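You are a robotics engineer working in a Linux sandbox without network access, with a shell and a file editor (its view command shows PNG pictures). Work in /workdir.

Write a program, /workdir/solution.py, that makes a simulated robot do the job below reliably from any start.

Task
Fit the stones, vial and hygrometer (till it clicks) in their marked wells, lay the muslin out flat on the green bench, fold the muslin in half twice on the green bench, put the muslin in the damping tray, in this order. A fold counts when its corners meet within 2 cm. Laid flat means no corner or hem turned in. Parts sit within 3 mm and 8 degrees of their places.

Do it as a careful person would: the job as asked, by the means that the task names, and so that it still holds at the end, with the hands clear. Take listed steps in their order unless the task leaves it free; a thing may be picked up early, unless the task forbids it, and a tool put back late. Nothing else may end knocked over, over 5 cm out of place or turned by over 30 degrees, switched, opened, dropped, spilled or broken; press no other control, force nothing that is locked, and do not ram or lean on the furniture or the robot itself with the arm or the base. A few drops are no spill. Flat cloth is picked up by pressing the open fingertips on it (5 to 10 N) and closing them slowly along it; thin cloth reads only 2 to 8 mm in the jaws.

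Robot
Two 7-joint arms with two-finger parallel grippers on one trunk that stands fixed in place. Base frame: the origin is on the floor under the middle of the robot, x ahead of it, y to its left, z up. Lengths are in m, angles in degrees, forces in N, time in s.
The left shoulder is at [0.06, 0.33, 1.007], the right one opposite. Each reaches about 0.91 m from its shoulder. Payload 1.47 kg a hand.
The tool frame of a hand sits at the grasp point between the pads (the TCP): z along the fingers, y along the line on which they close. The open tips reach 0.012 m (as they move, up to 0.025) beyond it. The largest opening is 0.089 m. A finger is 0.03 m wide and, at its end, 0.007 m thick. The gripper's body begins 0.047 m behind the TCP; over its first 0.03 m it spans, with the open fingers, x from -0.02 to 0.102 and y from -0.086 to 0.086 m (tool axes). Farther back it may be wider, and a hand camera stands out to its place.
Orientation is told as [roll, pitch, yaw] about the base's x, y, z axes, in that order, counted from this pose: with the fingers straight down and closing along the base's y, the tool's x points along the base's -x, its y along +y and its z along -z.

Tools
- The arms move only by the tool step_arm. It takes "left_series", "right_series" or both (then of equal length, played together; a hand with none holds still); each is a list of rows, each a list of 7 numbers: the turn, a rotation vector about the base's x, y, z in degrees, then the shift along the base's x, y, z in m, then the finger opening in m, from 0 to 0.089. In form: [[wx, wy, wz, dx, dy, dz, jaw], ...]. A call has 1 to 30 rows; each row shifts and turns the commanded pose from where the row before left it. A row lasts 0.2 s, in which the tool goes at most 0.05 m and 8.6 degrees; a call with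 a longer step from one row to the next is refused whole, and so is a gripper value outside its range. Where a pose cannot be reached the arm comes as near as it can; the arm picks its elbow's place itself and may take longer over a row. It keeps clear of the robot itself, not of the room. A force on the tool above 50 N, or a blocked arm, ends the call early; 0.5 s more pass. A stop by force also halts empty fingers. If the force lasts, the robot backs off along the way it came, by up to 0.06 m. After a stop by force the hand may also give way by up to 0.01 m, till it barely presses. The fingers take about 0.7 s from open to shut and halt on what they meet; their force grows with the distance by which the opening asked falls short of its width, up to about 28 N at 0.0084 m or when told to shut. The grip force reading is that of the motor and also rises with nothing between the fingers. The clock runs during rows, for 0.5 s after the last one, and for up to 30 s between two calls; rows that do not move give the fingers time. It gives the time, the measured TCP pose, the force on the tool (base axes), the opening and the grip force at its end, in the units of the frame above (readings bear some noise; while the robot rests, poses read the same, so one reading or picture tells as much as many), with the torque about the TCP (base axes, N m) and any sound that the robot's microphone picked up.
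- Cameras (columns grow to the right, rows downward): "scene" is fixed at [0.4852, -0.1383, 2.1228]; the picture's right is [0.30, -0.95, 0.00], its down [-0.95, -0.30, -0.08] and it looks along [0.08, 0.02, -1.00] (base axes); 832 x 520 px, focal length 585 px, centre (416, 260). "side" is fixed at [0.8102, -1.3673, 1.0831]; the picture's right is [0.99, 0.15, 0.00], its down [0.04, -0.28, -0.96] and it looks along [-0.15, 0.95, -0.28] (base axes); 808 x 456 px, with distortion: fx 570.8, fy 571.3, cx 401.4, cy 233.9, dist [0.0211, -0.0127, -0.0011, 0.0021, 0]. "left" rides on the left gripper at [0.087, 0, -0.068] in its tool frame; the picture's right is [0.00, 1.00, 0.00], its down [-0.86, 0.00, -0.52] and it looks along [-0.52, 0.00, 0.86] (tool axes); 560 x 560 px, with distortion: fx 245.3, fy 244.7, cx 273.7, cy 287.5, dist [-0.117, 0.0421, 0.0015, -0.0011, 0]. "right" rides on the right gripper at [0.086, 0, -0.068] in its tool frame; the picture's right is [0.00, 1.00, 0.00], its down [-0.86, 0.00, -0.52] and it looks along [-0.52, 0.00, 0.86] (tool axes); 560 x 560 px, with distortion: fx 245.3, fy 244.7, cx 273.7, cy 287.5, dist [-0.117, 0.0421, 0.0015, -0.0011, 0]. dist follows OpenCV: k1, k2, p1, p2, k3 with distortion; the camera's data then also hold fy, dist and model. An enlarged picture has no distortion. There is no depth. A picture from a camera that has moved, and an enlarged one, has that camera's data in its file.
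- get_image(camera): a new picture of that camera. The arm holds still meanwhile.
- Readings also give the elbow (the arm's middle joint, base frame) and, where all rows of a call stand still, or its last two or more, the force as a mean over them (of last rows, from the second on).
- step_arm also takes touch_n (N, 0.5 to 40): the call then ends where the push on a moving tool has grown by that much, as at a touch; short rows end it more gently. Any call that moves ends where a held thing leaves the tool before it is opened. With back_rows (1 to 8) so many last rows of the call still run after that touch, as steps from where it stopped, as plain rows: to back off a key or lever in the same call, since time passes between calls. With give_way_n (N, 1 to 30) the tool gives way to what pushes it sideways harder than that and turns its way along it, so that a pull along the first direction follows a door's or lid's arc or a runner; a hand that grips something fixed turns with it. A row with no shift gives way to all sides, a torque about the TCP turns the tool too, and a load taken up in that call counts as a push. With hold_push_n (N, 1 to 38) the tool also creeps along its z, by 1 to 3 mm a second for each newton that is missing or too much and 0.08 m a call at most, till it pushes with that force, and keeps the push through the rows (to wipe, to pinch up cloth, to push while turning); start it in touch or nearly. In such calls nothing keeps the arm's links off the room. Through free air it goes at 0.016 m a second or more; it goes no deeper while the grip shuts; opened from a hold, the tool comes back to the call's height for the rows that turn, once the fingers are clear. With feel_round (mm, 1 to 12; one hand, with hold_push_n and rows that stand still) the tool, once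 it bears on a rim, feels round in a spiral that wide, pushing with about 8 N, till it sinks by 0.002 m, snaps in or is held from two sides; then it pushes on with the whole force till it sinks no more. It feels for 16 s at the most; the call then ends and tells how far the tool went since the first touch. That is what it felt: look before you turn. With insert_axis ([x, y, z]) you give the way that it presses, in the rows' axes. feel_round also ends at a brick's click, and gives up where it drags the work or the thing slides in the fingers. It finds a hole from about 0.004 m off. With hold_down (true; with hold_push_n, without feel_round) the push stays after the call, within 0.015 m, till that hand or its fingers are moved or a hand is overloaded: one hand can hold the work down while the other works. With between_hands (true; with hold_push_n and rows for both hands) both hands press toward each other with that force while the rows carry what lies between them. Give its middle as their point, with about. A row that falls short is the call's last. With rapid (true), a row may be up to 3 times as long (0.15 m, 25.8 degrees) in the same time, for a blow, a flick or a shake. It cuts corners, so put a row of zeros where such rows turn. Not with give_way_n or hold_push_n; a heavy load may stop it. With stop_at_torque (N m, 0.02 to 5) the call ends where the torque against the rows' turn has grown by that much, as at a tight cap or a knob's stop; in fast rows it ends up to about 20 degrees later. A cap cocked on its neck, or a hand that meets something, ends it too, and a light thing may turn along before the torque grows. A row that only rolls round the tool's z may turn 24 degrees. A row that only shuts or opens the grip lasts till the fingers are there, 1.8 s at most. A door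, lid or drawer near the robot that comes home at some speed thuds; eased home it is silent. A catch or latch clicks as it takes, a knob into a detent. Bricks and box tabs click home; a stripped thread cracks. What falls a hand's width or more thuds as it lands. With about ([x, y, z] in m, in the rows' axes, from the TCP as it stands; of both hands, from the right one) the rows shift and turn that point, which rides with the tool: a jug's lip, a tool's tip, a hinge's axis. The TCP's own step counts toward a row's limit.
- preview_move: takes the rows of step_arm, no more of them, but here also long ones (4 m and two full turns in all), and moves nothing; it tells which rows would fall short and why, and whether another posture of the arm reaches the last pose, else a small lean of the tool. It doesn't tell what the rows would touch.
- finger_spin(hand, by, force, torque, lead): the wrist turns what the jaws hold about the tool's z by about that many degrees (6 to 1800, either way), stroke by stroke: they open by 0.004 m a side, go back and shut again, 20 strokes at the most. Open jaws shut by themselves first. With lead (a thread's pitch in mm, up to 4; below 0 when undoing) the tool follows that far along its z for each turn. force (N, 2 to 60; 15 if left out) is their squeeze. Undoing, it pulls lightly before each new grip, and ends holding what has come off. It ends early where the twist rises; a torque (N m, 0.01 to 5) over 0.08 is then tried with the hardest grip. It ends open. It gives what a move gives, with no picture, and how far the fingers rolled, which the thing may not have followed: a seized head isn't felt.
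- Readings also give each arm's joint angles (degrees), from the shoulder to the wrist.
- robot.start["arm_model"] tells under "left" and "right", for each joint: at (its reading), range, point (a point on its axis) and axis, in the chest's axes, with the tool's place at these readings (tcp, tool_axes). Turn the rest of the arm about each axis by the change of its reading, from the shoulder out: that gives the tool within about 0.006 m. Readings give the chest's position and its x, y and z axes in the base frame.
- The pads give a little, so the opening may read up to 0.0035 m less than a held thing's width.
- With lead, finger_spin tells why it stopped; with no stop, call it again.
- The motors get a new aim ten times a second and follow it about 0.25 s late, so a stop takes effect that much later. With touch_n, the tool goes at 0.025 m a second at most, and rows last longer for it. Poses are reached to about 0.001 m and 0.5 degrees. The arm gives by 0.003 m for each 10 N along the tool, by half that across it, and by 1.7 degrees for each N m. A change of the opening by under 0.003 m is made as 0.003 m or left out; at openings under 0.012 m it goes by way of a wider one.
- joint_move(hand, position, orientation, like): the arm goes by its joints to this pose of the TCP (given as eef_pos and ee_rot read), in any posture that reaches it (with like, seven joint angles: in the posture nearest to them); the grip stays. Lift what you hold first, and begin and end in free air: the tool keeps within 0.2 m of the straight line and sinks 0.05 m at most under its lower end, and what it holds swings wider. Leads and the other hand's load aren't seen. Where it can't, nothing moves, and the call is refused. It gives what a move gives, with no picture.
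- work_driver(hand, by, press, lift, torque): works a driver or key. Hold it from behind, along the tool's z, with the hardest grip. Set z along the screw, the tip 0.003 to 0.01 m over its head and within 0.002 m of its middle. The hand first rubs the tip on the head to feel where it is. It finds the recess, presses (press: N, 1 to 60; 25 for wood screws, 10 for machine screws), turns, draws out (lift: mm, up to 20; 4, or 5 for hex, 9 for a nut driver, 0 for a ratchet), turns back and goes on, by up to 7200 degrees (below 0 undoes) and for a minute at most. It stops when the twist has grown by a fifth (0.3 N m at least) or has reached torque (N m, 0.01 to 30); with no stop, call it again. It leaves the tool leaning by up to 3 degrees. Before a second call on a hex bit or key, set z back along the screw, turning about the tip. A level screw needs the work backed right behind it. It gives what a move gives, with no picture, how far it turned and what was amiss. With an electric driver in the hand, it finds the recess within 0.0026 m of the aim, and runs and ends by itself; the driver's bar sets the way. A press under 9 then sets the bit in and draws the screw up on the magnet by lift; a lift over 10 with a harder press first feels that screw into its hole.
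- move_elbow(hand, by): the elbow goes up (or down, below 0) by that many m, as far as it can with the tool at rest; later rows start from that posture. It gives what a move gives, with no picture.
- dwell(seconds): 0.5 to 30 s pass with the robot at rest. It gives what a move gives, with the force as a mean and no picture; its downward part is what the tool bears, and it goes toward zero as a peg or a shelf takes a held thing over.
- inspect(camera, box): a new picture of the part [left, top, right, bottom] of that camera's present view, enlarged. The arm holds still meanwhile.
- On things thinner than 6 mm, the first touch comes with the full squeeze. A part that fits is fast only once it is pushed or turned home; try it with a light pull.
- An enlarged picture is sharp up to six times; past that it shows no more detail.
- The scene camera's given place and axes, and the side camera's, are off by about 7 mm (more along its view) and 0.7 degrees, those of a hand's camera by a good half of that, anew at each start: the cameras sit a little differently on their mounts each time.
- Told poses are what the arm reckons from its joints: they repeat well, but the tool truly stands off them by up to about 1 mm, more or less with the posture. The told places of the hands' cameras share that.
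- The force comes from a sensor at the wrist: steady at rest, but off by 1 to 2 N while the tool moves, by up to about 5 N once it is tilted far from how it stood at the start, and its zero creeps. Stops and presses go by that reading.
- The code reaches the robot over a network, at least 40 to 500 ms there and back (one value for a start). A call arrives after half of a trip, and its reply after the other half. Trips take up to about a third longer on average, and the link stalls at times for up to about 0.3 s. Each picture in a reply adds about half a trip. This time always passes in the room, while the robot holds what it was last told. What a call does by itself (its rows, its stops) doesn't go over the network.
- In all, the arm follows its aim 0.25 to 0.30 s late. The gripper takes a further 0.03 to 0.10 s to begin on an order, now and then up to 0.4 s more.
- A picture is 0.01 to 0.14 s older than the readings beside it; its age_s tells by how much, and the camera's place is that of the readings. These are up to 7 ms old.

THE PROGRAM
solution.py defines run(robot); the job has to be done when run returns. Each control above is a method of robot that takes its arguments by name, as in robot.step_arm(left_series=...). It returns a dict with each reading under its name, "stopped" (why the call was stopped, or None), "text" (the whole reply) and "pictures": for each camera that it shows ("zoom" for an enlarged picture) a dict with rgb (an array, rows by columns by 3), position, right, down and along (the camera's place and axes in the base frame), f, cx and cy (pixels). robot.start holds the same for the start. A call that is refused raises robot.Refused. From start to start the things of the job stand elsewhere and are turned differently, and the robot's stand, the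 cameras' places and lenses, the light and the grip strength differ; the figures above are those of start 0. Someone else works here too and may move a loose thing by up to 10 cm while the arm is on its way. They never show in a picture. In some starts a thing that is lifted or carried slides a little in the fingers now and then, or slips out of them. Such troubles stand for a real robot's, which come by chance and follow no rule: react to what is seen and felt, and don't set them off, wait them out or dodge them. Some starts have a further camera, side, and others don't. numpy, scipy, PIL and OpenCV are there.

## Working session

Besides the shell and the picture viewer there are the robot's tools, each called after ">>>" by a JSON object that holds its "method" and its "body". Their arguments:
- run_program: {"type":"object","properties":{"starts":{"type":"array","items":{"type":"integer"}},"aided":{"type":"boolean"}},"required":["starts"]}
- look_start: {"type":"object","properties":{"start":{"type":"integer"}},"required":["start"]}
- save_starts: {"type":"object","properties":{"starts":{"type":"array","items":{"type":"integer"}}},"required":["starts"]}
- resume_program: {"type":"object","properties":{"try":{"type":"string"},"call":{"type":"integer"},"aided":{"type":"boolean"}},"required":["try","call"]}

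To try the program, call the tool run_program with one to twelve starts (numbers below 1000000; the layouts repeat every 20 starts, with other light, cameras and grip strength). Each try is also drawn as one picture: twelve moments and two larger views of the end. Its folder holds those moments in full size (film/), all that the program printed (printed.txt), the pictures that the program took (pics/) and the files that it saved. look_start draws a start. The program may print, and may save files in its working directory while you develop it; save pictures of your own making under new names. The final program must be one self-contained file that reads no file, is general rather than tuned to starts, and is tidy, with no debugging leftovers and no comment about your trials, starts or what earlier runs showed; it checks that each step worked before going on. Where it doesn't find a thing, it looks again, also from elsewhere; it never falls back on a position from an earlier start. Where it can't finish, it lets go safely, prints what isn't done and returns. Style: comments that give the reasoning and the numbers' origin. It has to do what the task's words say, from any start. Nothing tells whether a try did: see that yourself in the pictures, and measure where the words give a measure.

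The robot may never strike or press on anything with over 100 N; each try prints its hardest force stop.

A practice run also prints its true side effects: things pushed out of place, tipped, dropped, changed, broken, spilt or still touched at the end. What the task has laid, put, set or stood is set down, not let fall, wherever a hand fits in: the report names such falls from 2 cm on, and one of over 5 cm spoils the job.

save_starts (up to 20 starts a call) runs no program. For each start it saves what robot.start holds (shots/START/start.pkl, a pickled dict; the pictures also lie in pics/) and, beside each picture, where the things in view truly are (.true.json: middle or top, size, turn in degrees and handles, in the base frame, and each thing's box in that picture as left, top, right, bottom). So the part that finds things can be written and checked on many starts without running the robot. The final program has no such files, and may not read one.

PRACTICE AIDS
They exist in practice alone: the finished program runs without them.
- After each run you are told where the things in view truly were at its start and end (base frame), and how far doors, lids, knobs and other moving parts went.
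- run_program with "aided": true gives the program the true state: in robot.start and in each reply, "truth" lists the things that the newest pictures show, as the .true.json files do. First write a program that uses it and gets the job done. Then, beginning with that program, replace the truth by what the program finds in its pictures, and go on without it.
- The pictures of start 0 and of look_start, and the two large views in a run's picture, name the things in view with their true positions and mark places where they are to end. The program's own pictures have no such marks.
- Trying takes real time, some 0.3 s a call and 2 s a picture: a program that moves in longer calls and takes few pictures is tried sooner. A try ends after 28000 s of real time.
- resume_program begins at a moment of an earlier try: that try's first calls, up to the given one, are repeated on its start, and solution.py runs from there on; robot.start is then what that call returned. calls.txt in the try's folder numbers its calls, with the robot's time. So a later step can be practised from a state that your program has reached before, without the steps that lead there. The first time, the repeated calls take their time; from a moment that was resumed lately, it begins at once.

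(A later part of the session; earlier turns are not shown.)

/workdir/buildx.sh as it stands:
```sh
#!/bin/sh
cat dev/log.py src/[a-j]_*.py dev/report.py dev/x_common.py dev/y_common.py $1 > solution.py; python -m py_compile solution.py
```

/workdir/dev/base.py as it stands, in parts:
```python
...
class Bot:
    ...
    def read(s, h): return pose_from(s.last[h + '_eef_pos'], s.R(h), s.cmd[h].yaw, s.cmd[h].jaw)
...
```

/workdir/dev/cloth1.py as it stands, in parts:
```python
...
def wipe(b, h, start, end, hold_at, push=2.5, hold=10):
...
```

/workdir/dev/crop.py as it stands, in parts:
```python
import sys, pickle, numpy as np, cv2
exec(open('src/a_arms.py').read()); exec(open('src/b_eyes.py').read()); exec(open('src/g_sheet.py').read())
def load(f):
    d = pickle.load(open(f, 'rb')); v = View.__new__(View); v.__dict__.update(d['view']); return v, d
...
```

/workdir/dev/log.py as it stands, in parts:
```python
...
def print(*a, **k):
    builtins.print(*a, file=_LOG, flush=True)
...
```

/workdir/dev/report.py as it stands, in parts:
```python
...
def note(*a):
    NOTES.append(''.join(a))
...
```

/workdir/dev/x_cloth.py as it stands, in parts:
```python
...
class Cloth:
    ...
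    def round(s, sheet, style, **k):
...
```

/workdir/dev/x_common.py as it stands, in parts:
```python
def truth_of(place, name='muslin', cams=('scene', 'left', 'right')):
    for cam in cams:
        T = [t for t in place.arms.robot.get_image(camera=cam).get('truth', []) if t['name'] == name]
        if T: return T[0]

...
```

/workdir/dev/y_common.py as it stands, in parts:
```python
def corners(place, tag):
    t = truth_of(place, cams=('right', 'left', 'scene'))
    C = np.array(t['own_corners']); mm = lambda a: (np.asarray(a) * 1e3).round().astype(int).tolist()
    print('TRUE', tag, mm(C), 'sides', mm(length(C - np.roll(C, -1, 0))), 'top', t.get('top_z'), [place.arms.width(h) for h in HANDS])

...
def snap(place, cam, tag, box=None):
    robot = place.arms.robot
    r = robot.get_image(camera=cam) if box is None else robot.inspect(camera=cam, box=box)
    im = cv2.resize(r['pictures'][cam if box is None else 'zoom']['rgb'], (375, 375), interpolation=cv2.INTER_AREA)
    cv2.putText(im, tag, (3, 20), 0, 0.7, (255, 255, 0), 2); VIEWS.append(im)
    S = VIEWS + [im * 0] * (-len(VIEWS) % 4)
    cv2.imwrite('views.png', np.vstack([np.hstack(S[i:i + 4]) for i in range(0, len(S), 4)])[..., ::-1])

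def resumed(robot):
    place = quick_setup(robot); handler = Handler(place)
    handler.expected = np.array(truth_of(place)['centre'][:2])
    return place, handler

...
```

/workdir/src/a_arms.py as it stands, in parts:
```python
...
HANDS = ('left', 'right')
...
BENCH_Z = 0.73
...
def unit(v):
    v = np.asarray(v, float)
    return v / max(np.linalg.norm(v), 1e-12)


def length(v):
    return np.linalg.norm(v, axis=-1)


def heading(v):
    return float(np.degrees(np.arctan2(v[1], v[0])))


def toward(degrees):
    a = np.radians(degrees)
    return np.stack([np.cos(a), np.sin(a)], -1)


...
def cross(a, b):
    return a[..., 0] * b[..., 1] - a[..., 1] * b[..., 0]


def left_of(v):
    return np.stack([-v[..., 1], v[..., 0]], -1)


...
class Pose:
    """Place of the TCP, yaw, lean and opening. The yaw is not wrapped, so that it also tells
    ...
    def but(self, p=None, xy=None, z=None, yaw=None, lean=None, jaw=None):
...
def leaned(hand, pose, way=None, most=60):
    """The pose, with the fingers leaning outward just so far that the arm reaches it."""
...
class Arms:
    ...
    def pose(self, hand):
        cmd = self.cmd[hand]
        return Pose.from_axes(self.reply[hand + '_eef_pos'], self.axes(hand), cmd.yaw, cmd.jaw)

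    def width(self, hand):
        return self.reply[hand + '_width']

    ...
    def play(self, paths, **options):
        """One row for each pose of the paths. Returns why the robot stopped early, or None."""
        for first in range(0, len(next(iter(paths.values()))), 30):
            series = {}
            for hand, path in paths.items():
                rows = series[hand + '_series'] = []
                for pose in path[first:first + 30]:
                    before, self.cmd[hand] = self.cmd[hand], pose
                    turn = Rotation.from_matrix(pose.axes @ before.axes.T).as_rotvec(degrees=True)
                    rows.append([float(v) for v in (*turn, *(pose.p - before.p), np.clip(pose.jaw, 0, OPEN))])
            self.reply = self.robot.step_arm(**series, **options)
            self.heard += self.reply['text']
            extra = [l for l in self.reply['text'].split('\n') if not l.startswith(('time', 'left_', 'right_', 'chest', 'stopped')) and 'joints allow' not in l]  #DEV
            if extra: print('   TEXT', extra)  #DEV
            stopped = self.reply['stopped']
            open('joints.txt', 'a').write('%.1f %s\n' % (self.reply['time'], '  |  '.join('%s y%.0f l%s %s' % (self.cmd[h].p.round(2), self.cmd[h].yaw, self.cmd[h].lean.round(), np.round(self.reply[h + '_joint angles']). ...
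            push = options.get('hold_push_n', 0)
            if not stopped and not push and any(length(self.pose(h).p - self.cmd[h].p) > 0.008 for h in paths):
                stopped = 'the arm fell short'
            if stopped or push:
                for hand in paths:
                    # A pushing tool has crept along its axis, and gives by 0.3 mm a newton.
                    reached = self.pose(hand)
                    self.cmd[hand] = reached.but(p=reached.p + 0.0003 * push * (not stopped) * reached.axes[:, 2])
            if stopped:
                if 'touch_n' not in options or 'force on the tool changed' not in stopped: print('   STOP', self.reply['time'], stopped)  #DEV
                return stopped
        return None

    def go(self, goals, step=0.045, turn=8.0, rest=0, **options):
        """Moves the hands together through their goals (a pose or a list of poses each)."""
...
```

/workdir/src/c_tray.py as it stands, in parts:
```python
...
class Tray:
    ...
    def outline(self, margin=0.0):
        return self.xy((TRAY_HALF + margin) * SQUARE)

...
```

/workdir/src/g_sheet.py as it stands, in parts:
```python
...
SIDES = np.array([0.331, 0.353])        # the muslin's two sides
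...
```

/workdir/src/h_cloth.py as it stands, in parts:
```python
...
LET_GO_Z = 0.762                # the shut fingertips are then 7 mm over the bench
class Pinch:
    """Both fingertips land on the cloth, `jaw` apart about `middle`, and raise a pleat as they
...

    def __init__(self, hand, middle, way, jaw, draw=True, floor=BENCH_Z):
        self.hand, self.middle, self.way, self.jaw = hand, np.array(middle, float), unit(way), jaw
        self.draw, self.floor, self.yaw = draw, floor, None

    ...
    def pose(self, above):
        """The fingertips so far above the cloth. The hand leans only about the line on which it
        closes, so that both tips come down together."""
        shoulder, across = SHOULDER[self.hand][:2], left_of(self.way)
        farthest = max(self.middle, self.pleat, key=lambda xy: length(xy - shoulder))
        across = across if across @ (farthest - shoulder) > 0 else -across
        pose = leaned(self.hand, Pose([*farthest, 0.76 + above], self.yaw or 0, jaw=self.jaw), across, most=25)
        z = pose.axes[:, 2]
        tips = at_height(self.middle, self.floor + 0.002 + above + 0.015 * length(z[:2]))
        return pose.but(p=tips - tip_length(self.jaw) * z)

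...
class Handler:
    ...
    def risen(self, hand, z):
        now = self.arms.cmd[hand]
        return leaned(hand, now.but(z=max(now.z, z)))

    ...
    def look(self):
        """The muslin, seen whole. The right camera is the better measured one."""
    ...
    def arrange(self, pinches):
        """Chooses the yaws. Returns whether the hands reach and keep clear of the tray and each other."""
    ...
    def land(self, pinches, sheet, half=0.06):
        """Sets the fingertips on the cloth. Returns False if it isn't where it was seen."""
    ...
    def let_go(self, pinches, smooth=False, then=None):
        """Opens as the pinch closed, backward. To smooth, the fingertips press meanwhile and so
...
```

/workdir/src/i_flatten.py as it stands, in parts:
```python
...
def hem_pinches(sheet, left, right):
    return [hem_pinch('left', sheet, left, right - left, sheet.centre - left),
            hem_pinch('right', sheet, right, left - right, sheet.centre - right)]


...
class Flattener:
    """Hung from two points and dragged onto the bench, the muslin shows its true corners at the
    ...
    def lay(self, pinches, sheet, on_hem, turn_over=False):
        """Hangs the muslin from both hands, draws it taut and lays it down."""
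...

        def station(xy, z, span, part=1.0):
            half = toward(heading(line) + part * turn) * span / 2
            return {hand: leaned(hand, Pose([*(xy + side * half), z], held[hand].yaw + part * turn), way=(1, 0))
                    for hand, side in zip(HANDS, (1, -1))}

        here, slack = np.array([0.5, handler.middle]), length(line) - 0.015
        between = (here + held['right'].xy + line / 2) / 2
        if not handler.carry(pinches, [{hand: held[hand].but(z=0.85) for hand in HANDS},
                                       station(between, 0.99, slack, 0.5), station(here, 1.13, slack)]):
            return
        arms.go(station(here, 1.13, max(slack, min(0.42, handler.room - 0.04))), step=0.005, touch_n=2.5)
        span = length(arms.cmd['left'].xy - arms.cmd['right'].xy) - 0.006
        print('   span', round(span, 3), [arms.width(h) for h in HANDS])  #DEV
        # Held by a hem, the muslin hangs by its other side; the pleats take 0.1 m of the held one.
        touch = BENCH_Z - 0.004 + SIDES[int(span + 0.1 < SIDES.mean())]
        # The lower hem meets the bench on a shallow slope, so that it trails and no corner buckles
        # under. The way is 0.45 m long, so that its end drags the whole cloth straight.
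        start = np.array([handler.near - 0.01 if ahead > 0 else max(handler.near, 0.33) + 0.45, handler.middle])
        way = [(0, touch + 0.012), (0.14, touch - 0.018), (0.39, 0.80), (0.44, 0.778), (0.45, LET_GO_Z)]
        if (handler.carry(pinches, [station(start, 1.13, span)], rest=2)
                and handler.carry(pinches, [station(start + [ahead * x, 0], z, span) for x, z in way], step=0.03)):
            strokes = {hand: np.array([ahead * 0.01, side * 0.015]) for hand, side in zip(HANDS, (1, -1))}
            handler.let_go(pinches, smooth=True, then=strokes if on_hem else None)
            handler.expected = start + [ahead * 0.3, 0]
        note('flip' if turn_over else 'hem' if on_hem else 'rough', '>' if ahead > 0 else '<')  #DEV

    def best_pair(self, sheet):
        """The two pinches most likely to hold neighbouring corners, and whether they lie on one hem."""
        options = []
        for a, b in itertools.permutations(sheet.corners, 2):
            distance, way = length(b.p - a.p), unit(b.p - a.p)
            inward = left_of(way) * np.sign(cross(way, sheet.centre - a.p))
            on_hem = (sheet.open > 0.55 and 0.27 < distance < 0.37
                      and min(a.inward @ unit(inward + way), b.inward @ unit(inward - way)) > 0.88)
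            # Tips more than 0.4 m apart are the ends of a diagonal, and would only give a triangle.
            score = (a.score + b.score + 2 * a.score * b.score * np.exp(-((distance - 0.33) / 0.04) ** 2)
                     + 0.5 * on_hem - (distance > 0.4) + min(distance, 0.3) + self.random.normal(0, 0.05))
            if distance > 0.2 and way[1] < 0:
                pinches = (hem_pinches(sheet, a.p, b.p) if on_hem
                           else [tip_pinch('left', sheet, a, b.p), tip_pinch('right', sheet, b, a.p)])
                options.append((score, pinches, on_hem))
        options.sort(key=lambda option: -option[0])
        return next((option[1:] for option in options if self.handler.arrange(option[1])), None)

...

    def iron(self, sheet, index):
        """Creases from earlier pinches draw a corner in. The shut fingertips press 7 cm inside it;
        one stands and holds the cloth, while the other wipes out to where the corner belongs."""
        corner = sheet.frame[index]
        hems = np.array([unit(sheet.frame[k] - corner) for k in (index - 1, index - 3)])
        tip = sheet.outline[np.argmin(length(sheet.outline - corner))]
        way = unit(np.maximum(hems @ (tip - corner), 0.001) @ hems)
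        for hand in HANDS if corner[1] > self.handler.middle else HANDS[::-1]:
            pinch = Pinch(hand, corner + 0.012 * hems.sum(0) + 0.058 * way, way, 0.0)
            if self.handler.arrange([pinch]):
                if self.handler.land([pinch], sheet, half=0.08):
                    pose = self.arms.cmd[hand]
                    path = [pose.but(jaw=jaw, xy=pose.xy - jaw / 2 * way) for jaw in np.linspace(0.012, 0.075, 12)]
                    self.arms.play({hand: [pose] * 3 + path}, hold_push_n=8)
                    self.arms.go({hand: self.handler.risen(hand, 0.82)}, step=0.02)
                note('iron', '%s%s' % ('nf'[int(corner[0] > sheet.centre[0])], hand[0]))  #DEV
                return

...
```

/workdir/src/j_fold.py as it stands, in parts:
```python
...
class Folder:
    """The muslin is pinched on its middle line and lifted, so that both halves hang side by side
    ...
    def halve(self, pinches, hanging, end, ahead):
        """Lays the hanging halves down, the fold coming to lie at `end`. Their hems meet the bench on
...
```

View /workdir/v/m.png

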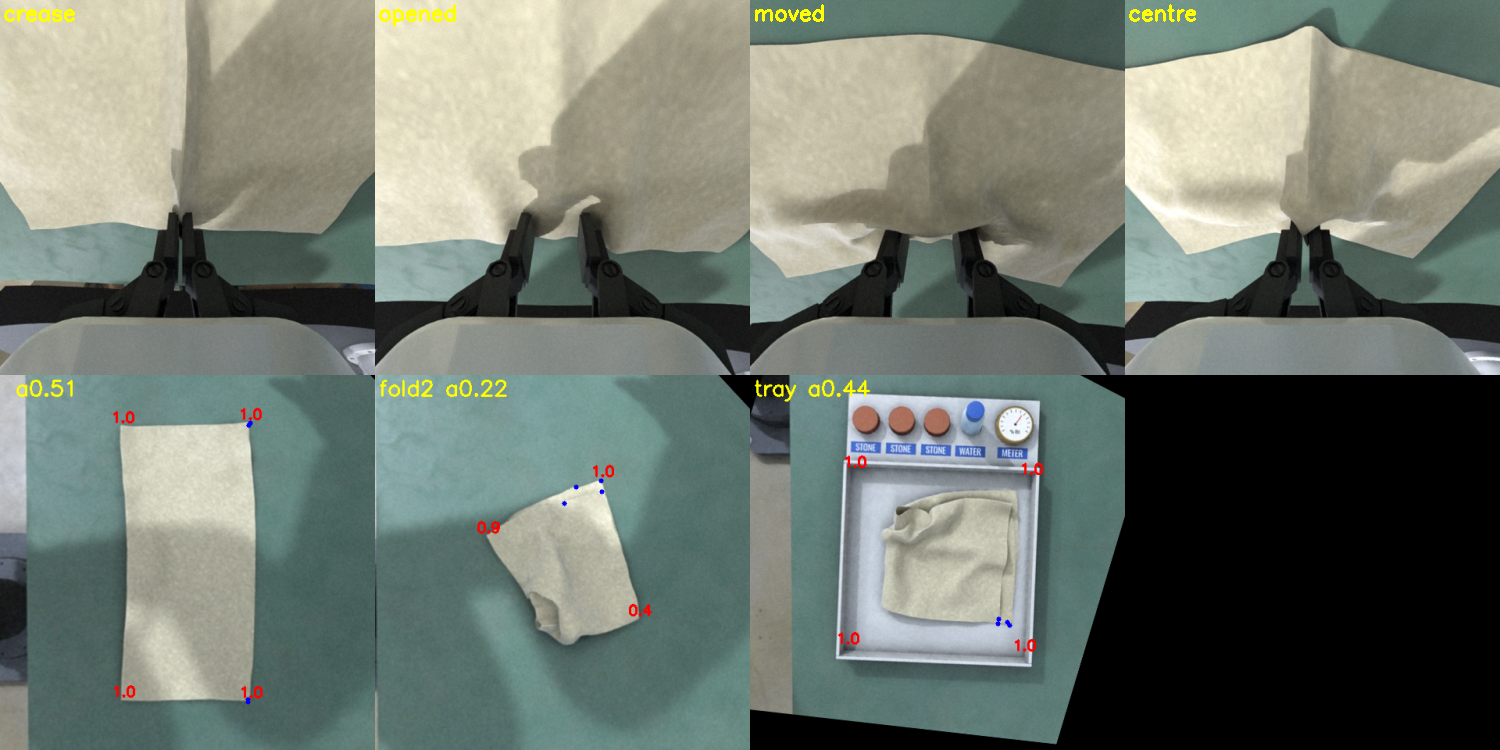

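```bash
cd /workdir; python - <<'E'
import pickle
s=pickle.load(open('shots/7/start.pkl','rb'))
m=s['arm_model']['right']
print([j['range'] for j in m['joints']] if 'joints' in m else m)
E
tail -7 runs/023_start306/joints.txt | cut -c1-200;  sed -n '14,19p' runs/023_start306/calls.txt | cut -c1-300; cat runs/02[02]*/joints.txt | python -c "
import sys,re,numpy as np
J=np.array([eval(x) for l in sys.stdin for x in re.findall(r'\[-?\d+, .*?\]',l)])
print(J.min(0),J.max(0)); print(np.bincount(J[J[:,5]>80,5])[81:]); print(np.bincount(J[J[:,3]<60,3])[30:])"
```

```text
{'at': [74.7, -42.53, -41.27, 122.73, -26.58, 91.56, -138.95], 'range': [[-175.0, 175.0], [-116.0, 118.0], [-175.0, 175.0], [-3.0, 181.0], [-175.0, 175.0], [-95.0, 178.0], [-175.0, 175.0]], 'point': [[0.06, -0.33, 0.0], [0.06, -0.33, 0.0], [0.0077, -0.521, 0.2159], [0.0488, -0.5021, 0.2426], [0.3284, -0.305, 0.3219], [0.3284, -0.305, 0.3219], [0.386, -0.2552, 0.225]], 'axis': [[0.0, 0.0, 1.0], [-0.9646, 0.2638, 0.0], [-0.1783, -0.652, 0.7369], [-0.5967, 0.6672, 0.4459], [0.7546, 0.6555, 0.029], [-0.6558, 0.755, -0.0016], [0.0023, 0.0, -1.0]], 'slides': [False, False, False, False, False, False, False], 'tcp': [0.3864, -0.2552, 0.0752], 'tool_axes': [[-1.0, 0.0013, -0.0023], [0.0013, 1.0, 0.0], [0.0023, 0.0, -1.0]]}
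517.4 [0.77 0.25 0.78] y181 l[5. 0.] [6, 60, 2, 56, -3, 58, 9]  |  [0.77 0.02 0.79] y180 l[26.  0.] [28, 66, 0, 53, -19, 40, 40]
521.3 [0.5  0.25 1.13] y182 l[0. 0.] [6, -5, 4, 96, 1, 89, 12]  |  [0.5  0.03 1.13] y182 l[0. 0.] [32, 23, 11, 61, -4, 97, 40]
525.5 [0.5  0.25 0.78] y182 l[0. 0.] [6, 15, 4, 133, -2, 32, 14]  |  [0.5  0.03 0.78] y182 l[0. 0.] [31, 33, 9, 104, -7, 43, 42]
528.1 [0.5  0.27 0.78] y182 l[0. 0.] [4, 14, 3, 134, -2, 32, 12]  |  [0.5  0.01 0.78] y182 l[0. 0.] [30, 31, 9, 108, -7, 42, 40]
529.1 [0.5  0.27 0.82] y182 l[0. 0.] [4, 8, 4, 134, -1, 38, 11]  |  [0.5  0.01 0.82] y182 l[0. 0.] [29, 27, 10, 107, -6, 47, 40]
532.6 [0.48 0.26 1.15] y171 l[12. -2.] [6, -19, 3, 110, 1, 77, -1]  |  [ 0.4 -0.5  1. ] y180 l[0. 0.] [-2, -20, -22, 130, -8, 69, -20]
536.8 [0.4 0.5 1. ] y180 l[0. 0.] [-7, -20, -17, 130, -6, 69, -21]  |  [0.38 0.05 1.14] y229 l[12. 14.] [26, -11, 20, 105, 5, 66, -4]
14 21.5 s step_arm
15 21.6 s get_image
16 24.4 s step_arm
17 24.5 s get_image
18 27.7 s step_arm
19 27.8 s get_image
[-154 -116 -158   25 -136  -85 -176] [161  80 148 182 117 113 176]
[  15   23   40  374 2946   30   25   32  277  225   65  102   99  102
   63   69   56   40   22   43   12    5    5   15   12    2    2   13
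    5    5    1    1    1]
[  0   0   1   2   0   0   3   0   0   6   4   0   2   2   4   4   3   3
   5   4  14  51 116  93 157 140 185 147 159 117]
```

```bash
cd /workdir; python - <<'E'
import re
p='src/a_arms.py'; s=open(p).read()
s=s.replace("""            if not stopped and not push and any(length(self.pose(h).p - self.cmd[h].p) > 0.008 for h in paths):
                stopped = 'the arm fell short'
""","""            lag = max(length(self.pose(hand).p - self.cmd[hand].p) for hand in paths)
            if not stopped and not push and lag > 0.008: print('   lag', self.reply['time'], [(self.pose(h).p - self.cmd[h].p).round(3).tolist() for h in paths])  #DEV
            if not stopped and not push and lag > 0.03:
                stopped = 'the arm fell short'
""")
open(p,'w').write(s)
p='src/i_flatten.py'; s=open(p).read()
s=s.replace("""        start = np.array([handler.near - 0.01 if ahead > 0 else max(handler.near, 0.33) + 0.45, handler.middle])
        way = [(0, touch + 0.012), (0.14, touch - 0.018), (0.39, 0.80), (0.44, 0.778), (0.45, LET_GO_Z)]
""","""        start = np.array([0.30 if ahead > 0 else max(handler.near, 0.33) + 0.43, handler.middle])
        way = [(0, touch + 0.012), (0.13, touch - 0.018), (0.37, 0.80), (0.42, 0.778), (0.43, LET_GO_Z)]
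""")
open(p,'w').write(s)
E
./buildx.sh dev/y1.py
```

```text
(no output)
```

>>> {"method": "resume_program", "body": {"try": "022_start306", "call": 321, "aided": true}}

```text
start 306: the program ran to its end; ended at 575 s after 44 calls; force stops 0; side effects: none; picture: runs/025_start306/film.png
truly, at the start (base frame, m): damping tray middle [0.469, -0.233, 0.745], turned -89.0 degrees; clay stone middle [0.358, -0.18, 0.749], turned 91.0 degrees; clay stone middle [0.426, -0.178, 0.749], turned 91.0 degrees; clay stone middle [0.493, -0.177, 0.749], turned 91.0 degrees; water vial middle [0.47, -0.288, 0.774], turned 91.0 degrees; hygrometer middle [0.37, -0.29, 0.748], turned -89.0 degrees; muslin middle [0.619, 0.326, 0.752], its own corners [[0.662, 0.345, 0.731], [0.721, 0.341, 0.749], [0.565, 0.32, 0.745], [0.517, 0.315, 0.731]], 18% lying open; green bench top [0.68, -0.08, 0.73], turned -90.0 degrees; damper top [0.426, -0.233, 0.737], turned -89.0 degrees
truly, at the end (base frame, m): damping tray middle [0.469, -0.233, 0.745], turned -89.0 degrees; clay stone middle [0.6, -0.222, 0.749], turned 91.0 degrees; clay stone middle [0.599, -0.177, 0.749], turned 91.0 degrees; clay stone middle [0.598, -0.134, 0.749], turned 91.0 degrees; water vial middle [0.601, -0.264, 0.774], turned 91.0 degrees; hygrometer middle [0.601, -0.318, 0.748], turned -89.0 degrees; muslin middle [0.585, 0.126, 0.732], its own corners [[0.761, 0.294, 0.731], [0.756, -0.029, 0.734], [0.438, -0.041, 0.731], [0.478, 0.253, 0.731]], 91% lying open; green bench top [0.68, -0.08, 0.73], turned -90.0 degrees; damper top [0.426, -0.233, 0.737], turned -89.0 degrees
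```

```bash
cd /workdir; cat > dev/last.sh <<'E'
#!/bin/sh
# shows the log of the last run and stacks its views and plans in v/m.png
d=$(ls -d runs/* | tail -1); echo $d; grep -v "^fingers\|^band\|shift " $d/log.txt | cut -c1-${1:-200}
python -c "
import cv2,numpy as np
I=[cv2.imread('$d/'+n) for n in ('views.png','plans.png')]
cv2.imwrite('v/m.png',np.vstack([i for i in I if i is not None]))" 2>/dev/null
E
chmod +x dev/last.sh; dev/last.sh
```

```text
runs/025_start306
LOOK 1  t503 a0.92 0.92 size [337, 311, 332, 334] gaps [3, 7, 0, 13] dent 2 true [283, 298, 322, 328, 400, 465]
True
   lag 517.5 [[-0.002, -0.002, -0.005], [-0.004, -0.0, -0.007]]
   widths [0.002, 0.002] [[0.774, 0.269], [0.771, -0.002]] [181, 181]
   lag 520.6 [[-0.003, -0.002, -0.006], [-0.004, 0.002, -0.008]]
   span 0.235 [0.002, 0.002]
TRUE hang [[472, 271, 1086], [461, 8, 1080], [475, -29, 822], [453, 272, 811]] sides [263, 261, 302, 276] top 1.119 [0.002, 0.002]
vert None 17.299999999999955 2.6
TRUE vert [[473, 272, 1087], [461, 13, 1078], [446, -40, 825], [442, 272, 808]] sides [259, 259, 312, 281] top 1.121 [0.002, 0.002]
hor1 None 7.2999999999999545 2.6
TRUE hor1 [[473, 271, 1087], [462, 14, 1078], [440, -34, 826], [416, 268, 807]] sides [257, 257, 304, 286] top 1.12 [0.002, 0.002]
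   TEXT ['right hand out of reach, approached as far as the arm can: row 1 (row 1: the arm is stretched; short by 0.048 m and 0.0 degrees)']
   lag 554.0 [[0.14, -0.003, 0.02], [0.094, 0.001, 0.012]]
   STOP 554.0 the arm fell short
hor2 the arm fell short 2.2000000000000455 3.4000000000000004
TRUE hor2 [[474, 271, 1088], [461, 14, 1079], [424, -37, 828], [411, 268, 809]] sides [257, 259, 306, 286] top 1.122 [0.002, 0.002]
LOOK 2 hem> t575 a0.92 0.91 size [338, 316, 334, 329] gaps [7, 8, 0, 18] dent 3 true [286, 297, 318, 323, 396, 465]
```

View /workdir/v/m.png

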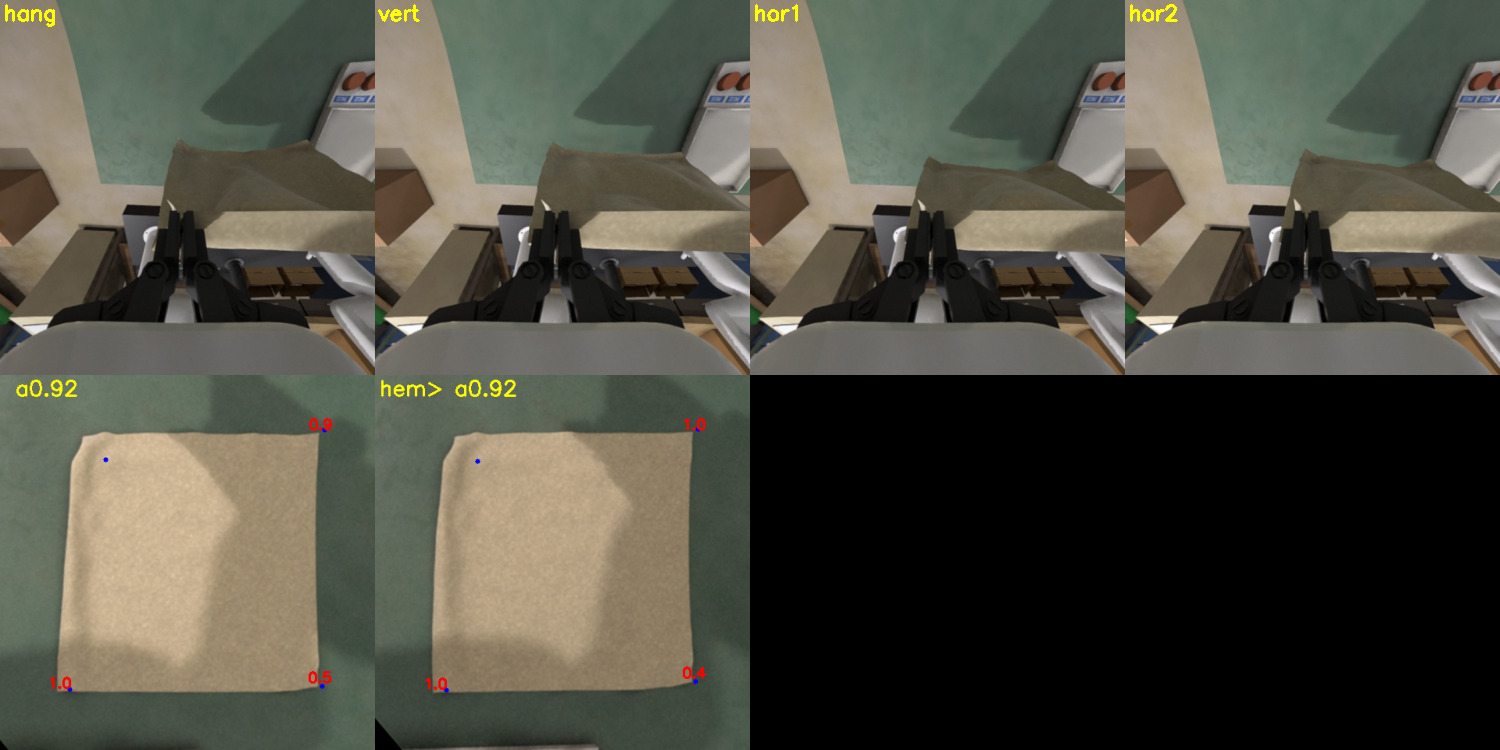

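```bash
cd /workdir; python - <<'E'
p='src/i_flatten.py'; s=open(p).read()
a=s.index("        def station(xy, z, span, part=1.0):"); b=s.index("    def best_pair")
s=s[:a]+'''        def station(xy, z, span, part=1.0):
            # To be turned over, the held hem has to point upward, or it would lie folded back.
            half, lean = toward(heading(line) + part * turn) * span / 2, (35 * turn_over * part, 0)
            return {hand: leaned(hand, Pose([*(xy + side * half), z], held[hand].yaw + part * turn, lean), way=(1, 0))
                    for hand, side in zip(HANDS, (1, -1))}

        here, slack = np.array([0.5 + 0.1 * turn_over, handler.middle]), length(line) - 0.015
        between = (here + held['right'].xy + line / 2) / 2
        if not handler.carry(pinches, [{hand: held[hand].but(z=0.85) for hand in HANDS},
                                       station(between, 0.99, slack, 0.5), station(here, 1.13, slack)]):
            return
        arms.go(station(here, 1.13, max(slack, min(0.42, handler.room - 0.04))), step=0.005, touch_n=2.5)
        span = length(arms.cmd['left'].xy - arms.cmd['right'].xy) - 0.006
        print('   span', round(span, 3), [arms.width(h) for h in HANDS])  #DEV
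        # Held by a hem, the muslin hangs by its other side; the pleats take 0.1 m of the held one.
        touch = BENCH_Z - 0.004 + SIDES[int(span + 0.1 < SIDES.mean())]
        # The lower hem meets the bench on a shallow slope, so that it trails and no corner buckles
        # under. The way is 0.43 m long, so that its end drags the whole cloth straight.
        start = np.array([0.30 if ahead > 0 else max(handler.near, 0.33) + 0.43, handler.middle])
        way = [(0, touch + 0.012), (0.13, touch - 0.018), (0.37, 0.80), (0.42, 0.778), (0.43, LET_GO_Z)]
        if turn_over:
            start[0], way = 0.81, [(0, touch + 0.012), (0.1, touch - 0.018), (0.32, 0.82), (0.37, 0.79)]
        if (handler.carry(pinches, [station(start, 1.13, span)], rest=2)
                and handler.carry(pinches, [station(start + [ahead * x, 0], z, span) for x, z in way], step=0.03)):
            strokes = {hand: np.array([ahead * 0.01, side * 0.015]) for hand, side in zip(HANDS, (1, -1))}
            handler.let_go(pinches, smooth=on_hem and not turn_over, then=strokes if on_hem and not turn_over else None)
            handler.expected = start + [ahead * 0.25, 0]
        note('flip' if turn_over else 'hem' if on_hem else 'rough', '>' if ahead > 0 else '<')  #DEV

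'''+s[b:]
a=s.index("    def iron"); b=s.index("    def run")
s=s[:a]+'''    def wipe(self, sheet, anchor, inward):
        """One fingertip holds the cloth down at the anchor while the other skims outward, over the
        edge, and lays down what stands up. Tilted by 2 degrees, the hand presses on the first alone."""
        handler, arms = self.handler, self.arms
        for hand in HANDS if anchor[1] > handler.middle - 0.05 else HANDS[::-1]:
            pinch = Pinch(hand, anchor, inward, 0.0, tilt=2)
            if handler.arrange([pinch]):
                if handler.land([pinch], sheet, half=0.08):
                    pose = arms.cmd[hand]
                    path = [pose.but(jaw=jaw, xy=pose.xy - jaw / 2 * inward) for jaw in np.linspace(0.012, 0.08, 10)]
                    arms.play({hand: [pose] * 2 + path}, hold_push_n=8)
                    arms.go({hand: handler.risen(hand, 0.82)}, step=0.02)
                return
        print('   NOWIPE', anchor)  #DEV

    def iron(self, sheet, index):
        corner = sheet.frame[index]
        hems = np.array([unit(sheet.frame[k] - corner) for k in (index - 1, index - 3)])
        tip = sheet.outline[np.argmin(length(sheet.outline - corner))]
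        way = unit(np.maximum(hems @ (tip - corner), 0.001) @ hems)
        self.wipe(sheet, corner + 0.012 * hems.sum(0) + 0.058 * way, way)
        note('iron', '%s%s' % ('nf'[int(corner[0] > sheet.centre[0])], 'rl'[int(corner[1] > sheet.centre[1])]))  #DEV

'''+s[b:]
open(p,'w').write(s)
p='src/h_cloth.py'; s=open(p).read()
s=s.replace("jaw, draw=True, floor=BENCH_Z):","jaw, draw=True, tilt=0):").replace("self.draw, self.floor, self.yaw = draw, floor, None","self.draw, self.tilt, self.floor, self.yaw = draw, tilt, BENCH_Z, None")
s=s.replace("Pose([*farthest, 0.76 + above], self.yaw or 0, jaw=self.jaw), across, most=25)","Pose([*farthest, 0.76 + above], self.yaw or 0, -self.tilt * self.way, self.jaw), across, most=30)")
open(p,'w').write(s)
E
cat > dev/y2.py <<'E'

ROUNDS = 5
def flip_test(place, handler):
    arms = place.arms; F = Flattener(handler); sheet = handler.look()
    order = np.argsort(sheet.frame[:, 0])
    pinches = hem_pinches(sheet, *sorted(sheet.frame[order[2:]], key=lambda p: -p[1]))
    print(handler.arrange(pinches))
    F.lay(pinches, sheet, True, True); snap(place, 'left', 'released')
    sheet = handler.look(); corners(place, 'flipped')
    order = np.argsort(sheet.frame[:, 0]); a, b = sheet.frame[order[2:]]
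    inward = left_of(unit(b - a)) * np.sign(cross(b - a, sheet.centre - a))
    F.wipe(sheet, (a + b) / 2 + 0.055 * inward, inward); note('wipe far')
    sheet = handler.look(); corners(place, 'wiped')
    for _ in range(4):
        if sheet.gaps.max() < 0.007: break
        F.iron(sheet, np.argmax(sheet.gaps)); sheet = handler.look(); corners(place, 'ironed')

def fold_test(place, handler):
    arms = place.arms; folder = Folder(handler); sheet = handler.look(); corners(place, 'strip')
    middles = (sheet.frame + np.roll(sheet.frame, -1, 0)) / 2
    k = np.argmin(middles[:, 0]); line = middles[k - 2] - middles[k]
    hanging = length(middles[k - 1] - middles[k - 3]) / 2
    pinch = Pinch('left', middles[k] + 0.045 * unit(line), left_of(unit(line)), 0.045, draw=False)
    print(handler.arrange([pinch]), handler.pinch([pinch], sheet, 1, half=0.12)); corners(place, 'pinch'); snap(place, 'left', 'pinch')
    carry, state = handler.carry, {'n': 0}
    def hooked(pinches, stations, **o):
        state['n'] += 1
        if state['n'] == 2:
            corners(place, 'hang'); snap(place, 'left', 'hang'); snap(place, 'side' if 'side' in arms.robot.start['pictures'] else 'scene', 'hang', [250, 130, 450, 330])
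            for each in stations:
                carry(pinches, [each], **o); corners(place, 'way'); snap(place, 'left', 'way')
            return True
        return carry(pinches, stations, **o)
    handler.carry = hooked
    print(folder.halve([pinch], hanging, np.array([0.5, handler.middle - 0.1]), np.array([0, -1.0]))); note('fold2')
    handler.look()

def run(robot):
    import traceback
    try:
        place, handler = resumed(robot)
        (fold_test if truth_of(place)['lies_open'] < 0.6 else flip_test)(place, handler)
    except Exception:
        print(traceback.format_exc())
E
./buildx.sh dev/y2.py
```

```text
(no output)
```

>>> {"method": "resume_program", "body": {"try": "022_start300", "call": 265, "aided": true}}

```text
start 300: the program ran to its end; ended at 492 s after 37 calls; force stops 0; side effects: none; picture: runs/026_start300/film.png
truly, at the start (base frame, m): damping tray middle [0.473, -0.455, 0.745], turned -3.0 degrees; clay stone middle [0.413, -0.562, 0.749], turned 177.0 degrees; clay stone middle [0.416, -0.494, 0.749], turned 177.0 degrees; clay stone middle [0.419, -0.427, 0.749], turned 177.0 degrees; water vial middle [0.528, -0.458, 0.774], turned 177.0 degrees; hygrometer middle [0.523, -0.558, 0.748], turned -3.0 degrees; muslin middle [0.637, 0.291, 0.752], its own corners [[0.654, 0.315, 0.734], [0.727, 0.339, 0.746], [0.583, 0.263, 0.768], [0.489, 0.279, 0.734]], 21% lying open; green bench top [0.68, -0.18, 0.73], turned -90.0 degrees; damper top [0.471, -0.498, 0.737], turned -3.0 degrees
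truly, at the end (base frame, m): damping tray middle [0.473, -0.455, 0.745], turned -3.0 degrees; clay stone middle [0.471, -0.324, 0.749], turned 177.0 degrees; clay stone middle [0.428, -0.321, 0.749], turned -176.0 degrees; clay stone middle [0.383, -0.32, 0.749], turned 177.0 degrees; water vial middle [0.514, -0.326, 0.774], turned 177.0 degrees; hygrometer middle [0.567, -0.329, 0.748], turned -3.0 degrees; muslin middle [0.512, 0.096, 0.74], its own corners [[0.518, 0.187, 0.731], [0.518, 0.188, 0.731], [0.528, 0.219, 0.732], [0.602, 0.173, 0.731]], 26% lying open; green bench top [0.68, -0.18, 0.73], turned -90.0 degrees; damper top [0.471, -0.498, 0.737], turned -3.0 degrees
```

```bash
cd /workdir; dev/last.sh; cp v/m.png v/m1.png
```

```text
runs/026_start300
LOOK 1  t450 a0.51 0.5 size [167, 167, 353, 354] gaps [1, 6, 7, 0] dent 5 true [3, 4, 352, 355, 355, 358]
TRUE strip [[565, -88, 731], [565, -85, 731], [568, 270, 731], [566, 267, 732]] sides [3, 355, 4, 355] top 0.746 [0.0866, 0.0889]
   widths [0.0019] [[0.442, 0.089]] [181]
True True
TRUE pinch [[552, -78, 731], [554, -77, 731], [553, 266, 731], [551, 263, 732]] sides [2, 343, 4, 341] top 0.772 [0.0019, 0.0889]
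TRUE hang [[505, 335, 732], [496, 318, 731], [546, 366, 731], [536, 384, 731]] sides [19, 69, 21, 58] top 0.914 [0.0019, 0.0889]
TRUE way [[514, 212, 732], [515, 206, 731], [526, 305, 731], [598, 236, 731]] sides [6, 100, 100, 87] top 0.874 [0.0019, 0.0889]
TRUE way [[520, 199, 731], [522, 196, 730], [524, 251, 731], [598, 203, 731]] sides [4, 55, 88, 78] top 0.768 [0.0019, 0.0889]
TRUE way [[517, 184, 731], [518, 188, 731], [528, 216, 735], [601, 171, 731]] sides [4, 30, 86, 85] top 0.764 [0.0023, 0.0889]
True
LOOK 2 fold2 t491 a0.27 0.26 size [169, 168, 241, 145] gaps [30, 11, 26, 29] dent 24 true [1, 33, 34, 85, 85, 87]
```

>>> {"method": "resume_program", "body": {"try": "022_start306", "call": 321, "aided": true}}

```text
start 306: the program ran to its end; ended at 621 s after 75 calls; force stops 0; side effects: none; picture: runs/027_start306/film.png
truly, at the start (base frame, m): damping tray middle [0.469, -0.233, 0.745], turned -89.0 degrees; clay stone middle [0.358, -0.18, 0.749], turned 91.0 degrees; clay stone middle [0.426, -0.178, 0.749], turned 91.0 degrees; clay stone middle [0.493, -0.177, 0.749], turned 91.0 degrees; water vial middle [0.47, -0.288, 0.774], turned 91.0 degrees; hygrometer middle [0.37, -0.29, 0.748], turned -89.0 degrees; muslin middle [0.619, 0.326, 0.752], its own corners [[0.662, 0.345, 0.731], [0.721, 0.341, 0.749], [0.565, 0.32, 0.745], [0.517, 0.315, 0.731]], 18% lying open; green bench top [0.68, -0.08, 0.73], turned -90.0 degrees; damper top [0.426, -0.233, 0.737], turned -89.0 degrees
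truly, at the end (base frame, m): damping tray middle [0.469, -0.233, 0.745], turned -89.0 degrees; clay stone middle [0.6, -0.222, 0.749], turned 91.0 degrees; clay stone middle [0.599, -0.177, 0.749], turned 91.0 degrees; clay stone middle [0.598, -0.134, 0.749], turned 91.0 degrees; water vial middle [0.601, -0.264, 0.774], turned 91.0 degrees; hygrometer middle [0.601, -0.318, 0.748], turned -89.0 degrees; muslin middle [0.538, 0.134, 0.735], its own corners [[0.462, 0.306, 0.732], [0.473, -0.008, 0.737], [0.648, -0.048, 0.744], [0.719, 0.264, 0.731]], 71% lying open; green bench top [0.68, -0.08, 0.73], turned -90.0 degrees; damper top [0.426, -0.233, 0.737], turned -89.0 degrees
```

```bash
cd /workdir; dev/last.sh
```

```text
runs/027_start306
LOOK 1  t504 a0.92 0.92 size [337, 311, 332, 334] gaps [3, 7, 0, 13] dent 2 true [283, 298, 322, 328, 400, 465]
True
   lag 517.9 [[-0.003, -0.002, -0.006], [-0.004, 0.003, -0.006]]
   widths [0.002, 0.002] [[0.773, 0.269], [0.772, -0.002]] [181, 181]
   lag 520.6 [[-0.003, -0.002, -0.006], [-0.004, 0.003, -0.007]]
   span 0.235 [0.002, 0.002]
   unwind left [-149.4, -27.3, 101.3, 99.6, -152.4, -76.3, 126.5]
LOOK 2 flip< t540 a0.73 0.71 size [231, 295, 347, 304] gaps [0, 7, 19, 6] dent 14 true [180, 258, 313, 320, 365, 400]
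TRUE flipped [[460, 305, 732], [473, -8, 738], [648, -48, 744], [715, 265, 731]] sides [313, 180, 320, 258] top 0.763 [0.0888, 0.0888]
LOOK 3 wipe far t555 a0.72 0.71 size [230, 294, 351, 301] gaps [0, 10, 19, 5] dent 17 true [179, 258, 313, 318, 364, 399]
TRUE wiped [[460, 305, 732], [473, -8, 737], [648, -47, 744], [715, 264, 731]] sides [313, 179, 318, 258] top 0.762 [0.0888, 0.0888]
LOOK 4 ironfl t571 a0.72 0.71 size [230, 294, 347, 304] gaps [0, 8, 16, 7] dent 15 true [180, 260, 313, 323, 368, 400]
TRUE ironed [[460, 305, 732], [473, -8, 737], [648, -48, 744], [717, 267, 731]] sides [313, 180, 323, 260] top 0.762 [0.0888, 0.0888]
LOOK 5 ironfl t588 a0.72 0.71 size [229, 293, 339, 316] gaps [2, 2, 15, 7] dent 9 true [180, 259, 314, 322, 368, 400]
TRUE ironed [[462, 306, 732], [473, -8, 737], [648, -48, 744], [718, 266, 731]] sides [314, 180, 322, 259] top 0.762 [0.0888, 0.0888]
LOOK 6 ironfl t604 a0.73 0.71 size [229, 294, 337, 318] gaps [3, 1, 15, 7] dent 10 true [180, 260, 314, 321, 368, 400]
TRUE ironed [[462, 306, 732], [473, -8, 737], [648, -48, 744], [719, 265, 731]] sides [314, 180, 321, 260] top 0.762 [0.0888, 0.0888]
LOOK 7 ironfl t620 a0.73 0.71 size [229, 293, 338, 317] gaps [2, 2, 15, 8] dent 10 true [180, 260, 314, 320, 367, 400]
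TRUE ironed [[462, 306, 732], [473, -8, 737], [648, -48, 744], [719, 264, 731]] sides [314, 180, 320, 260] top 0.762 [0.0888, 0.0888]
```

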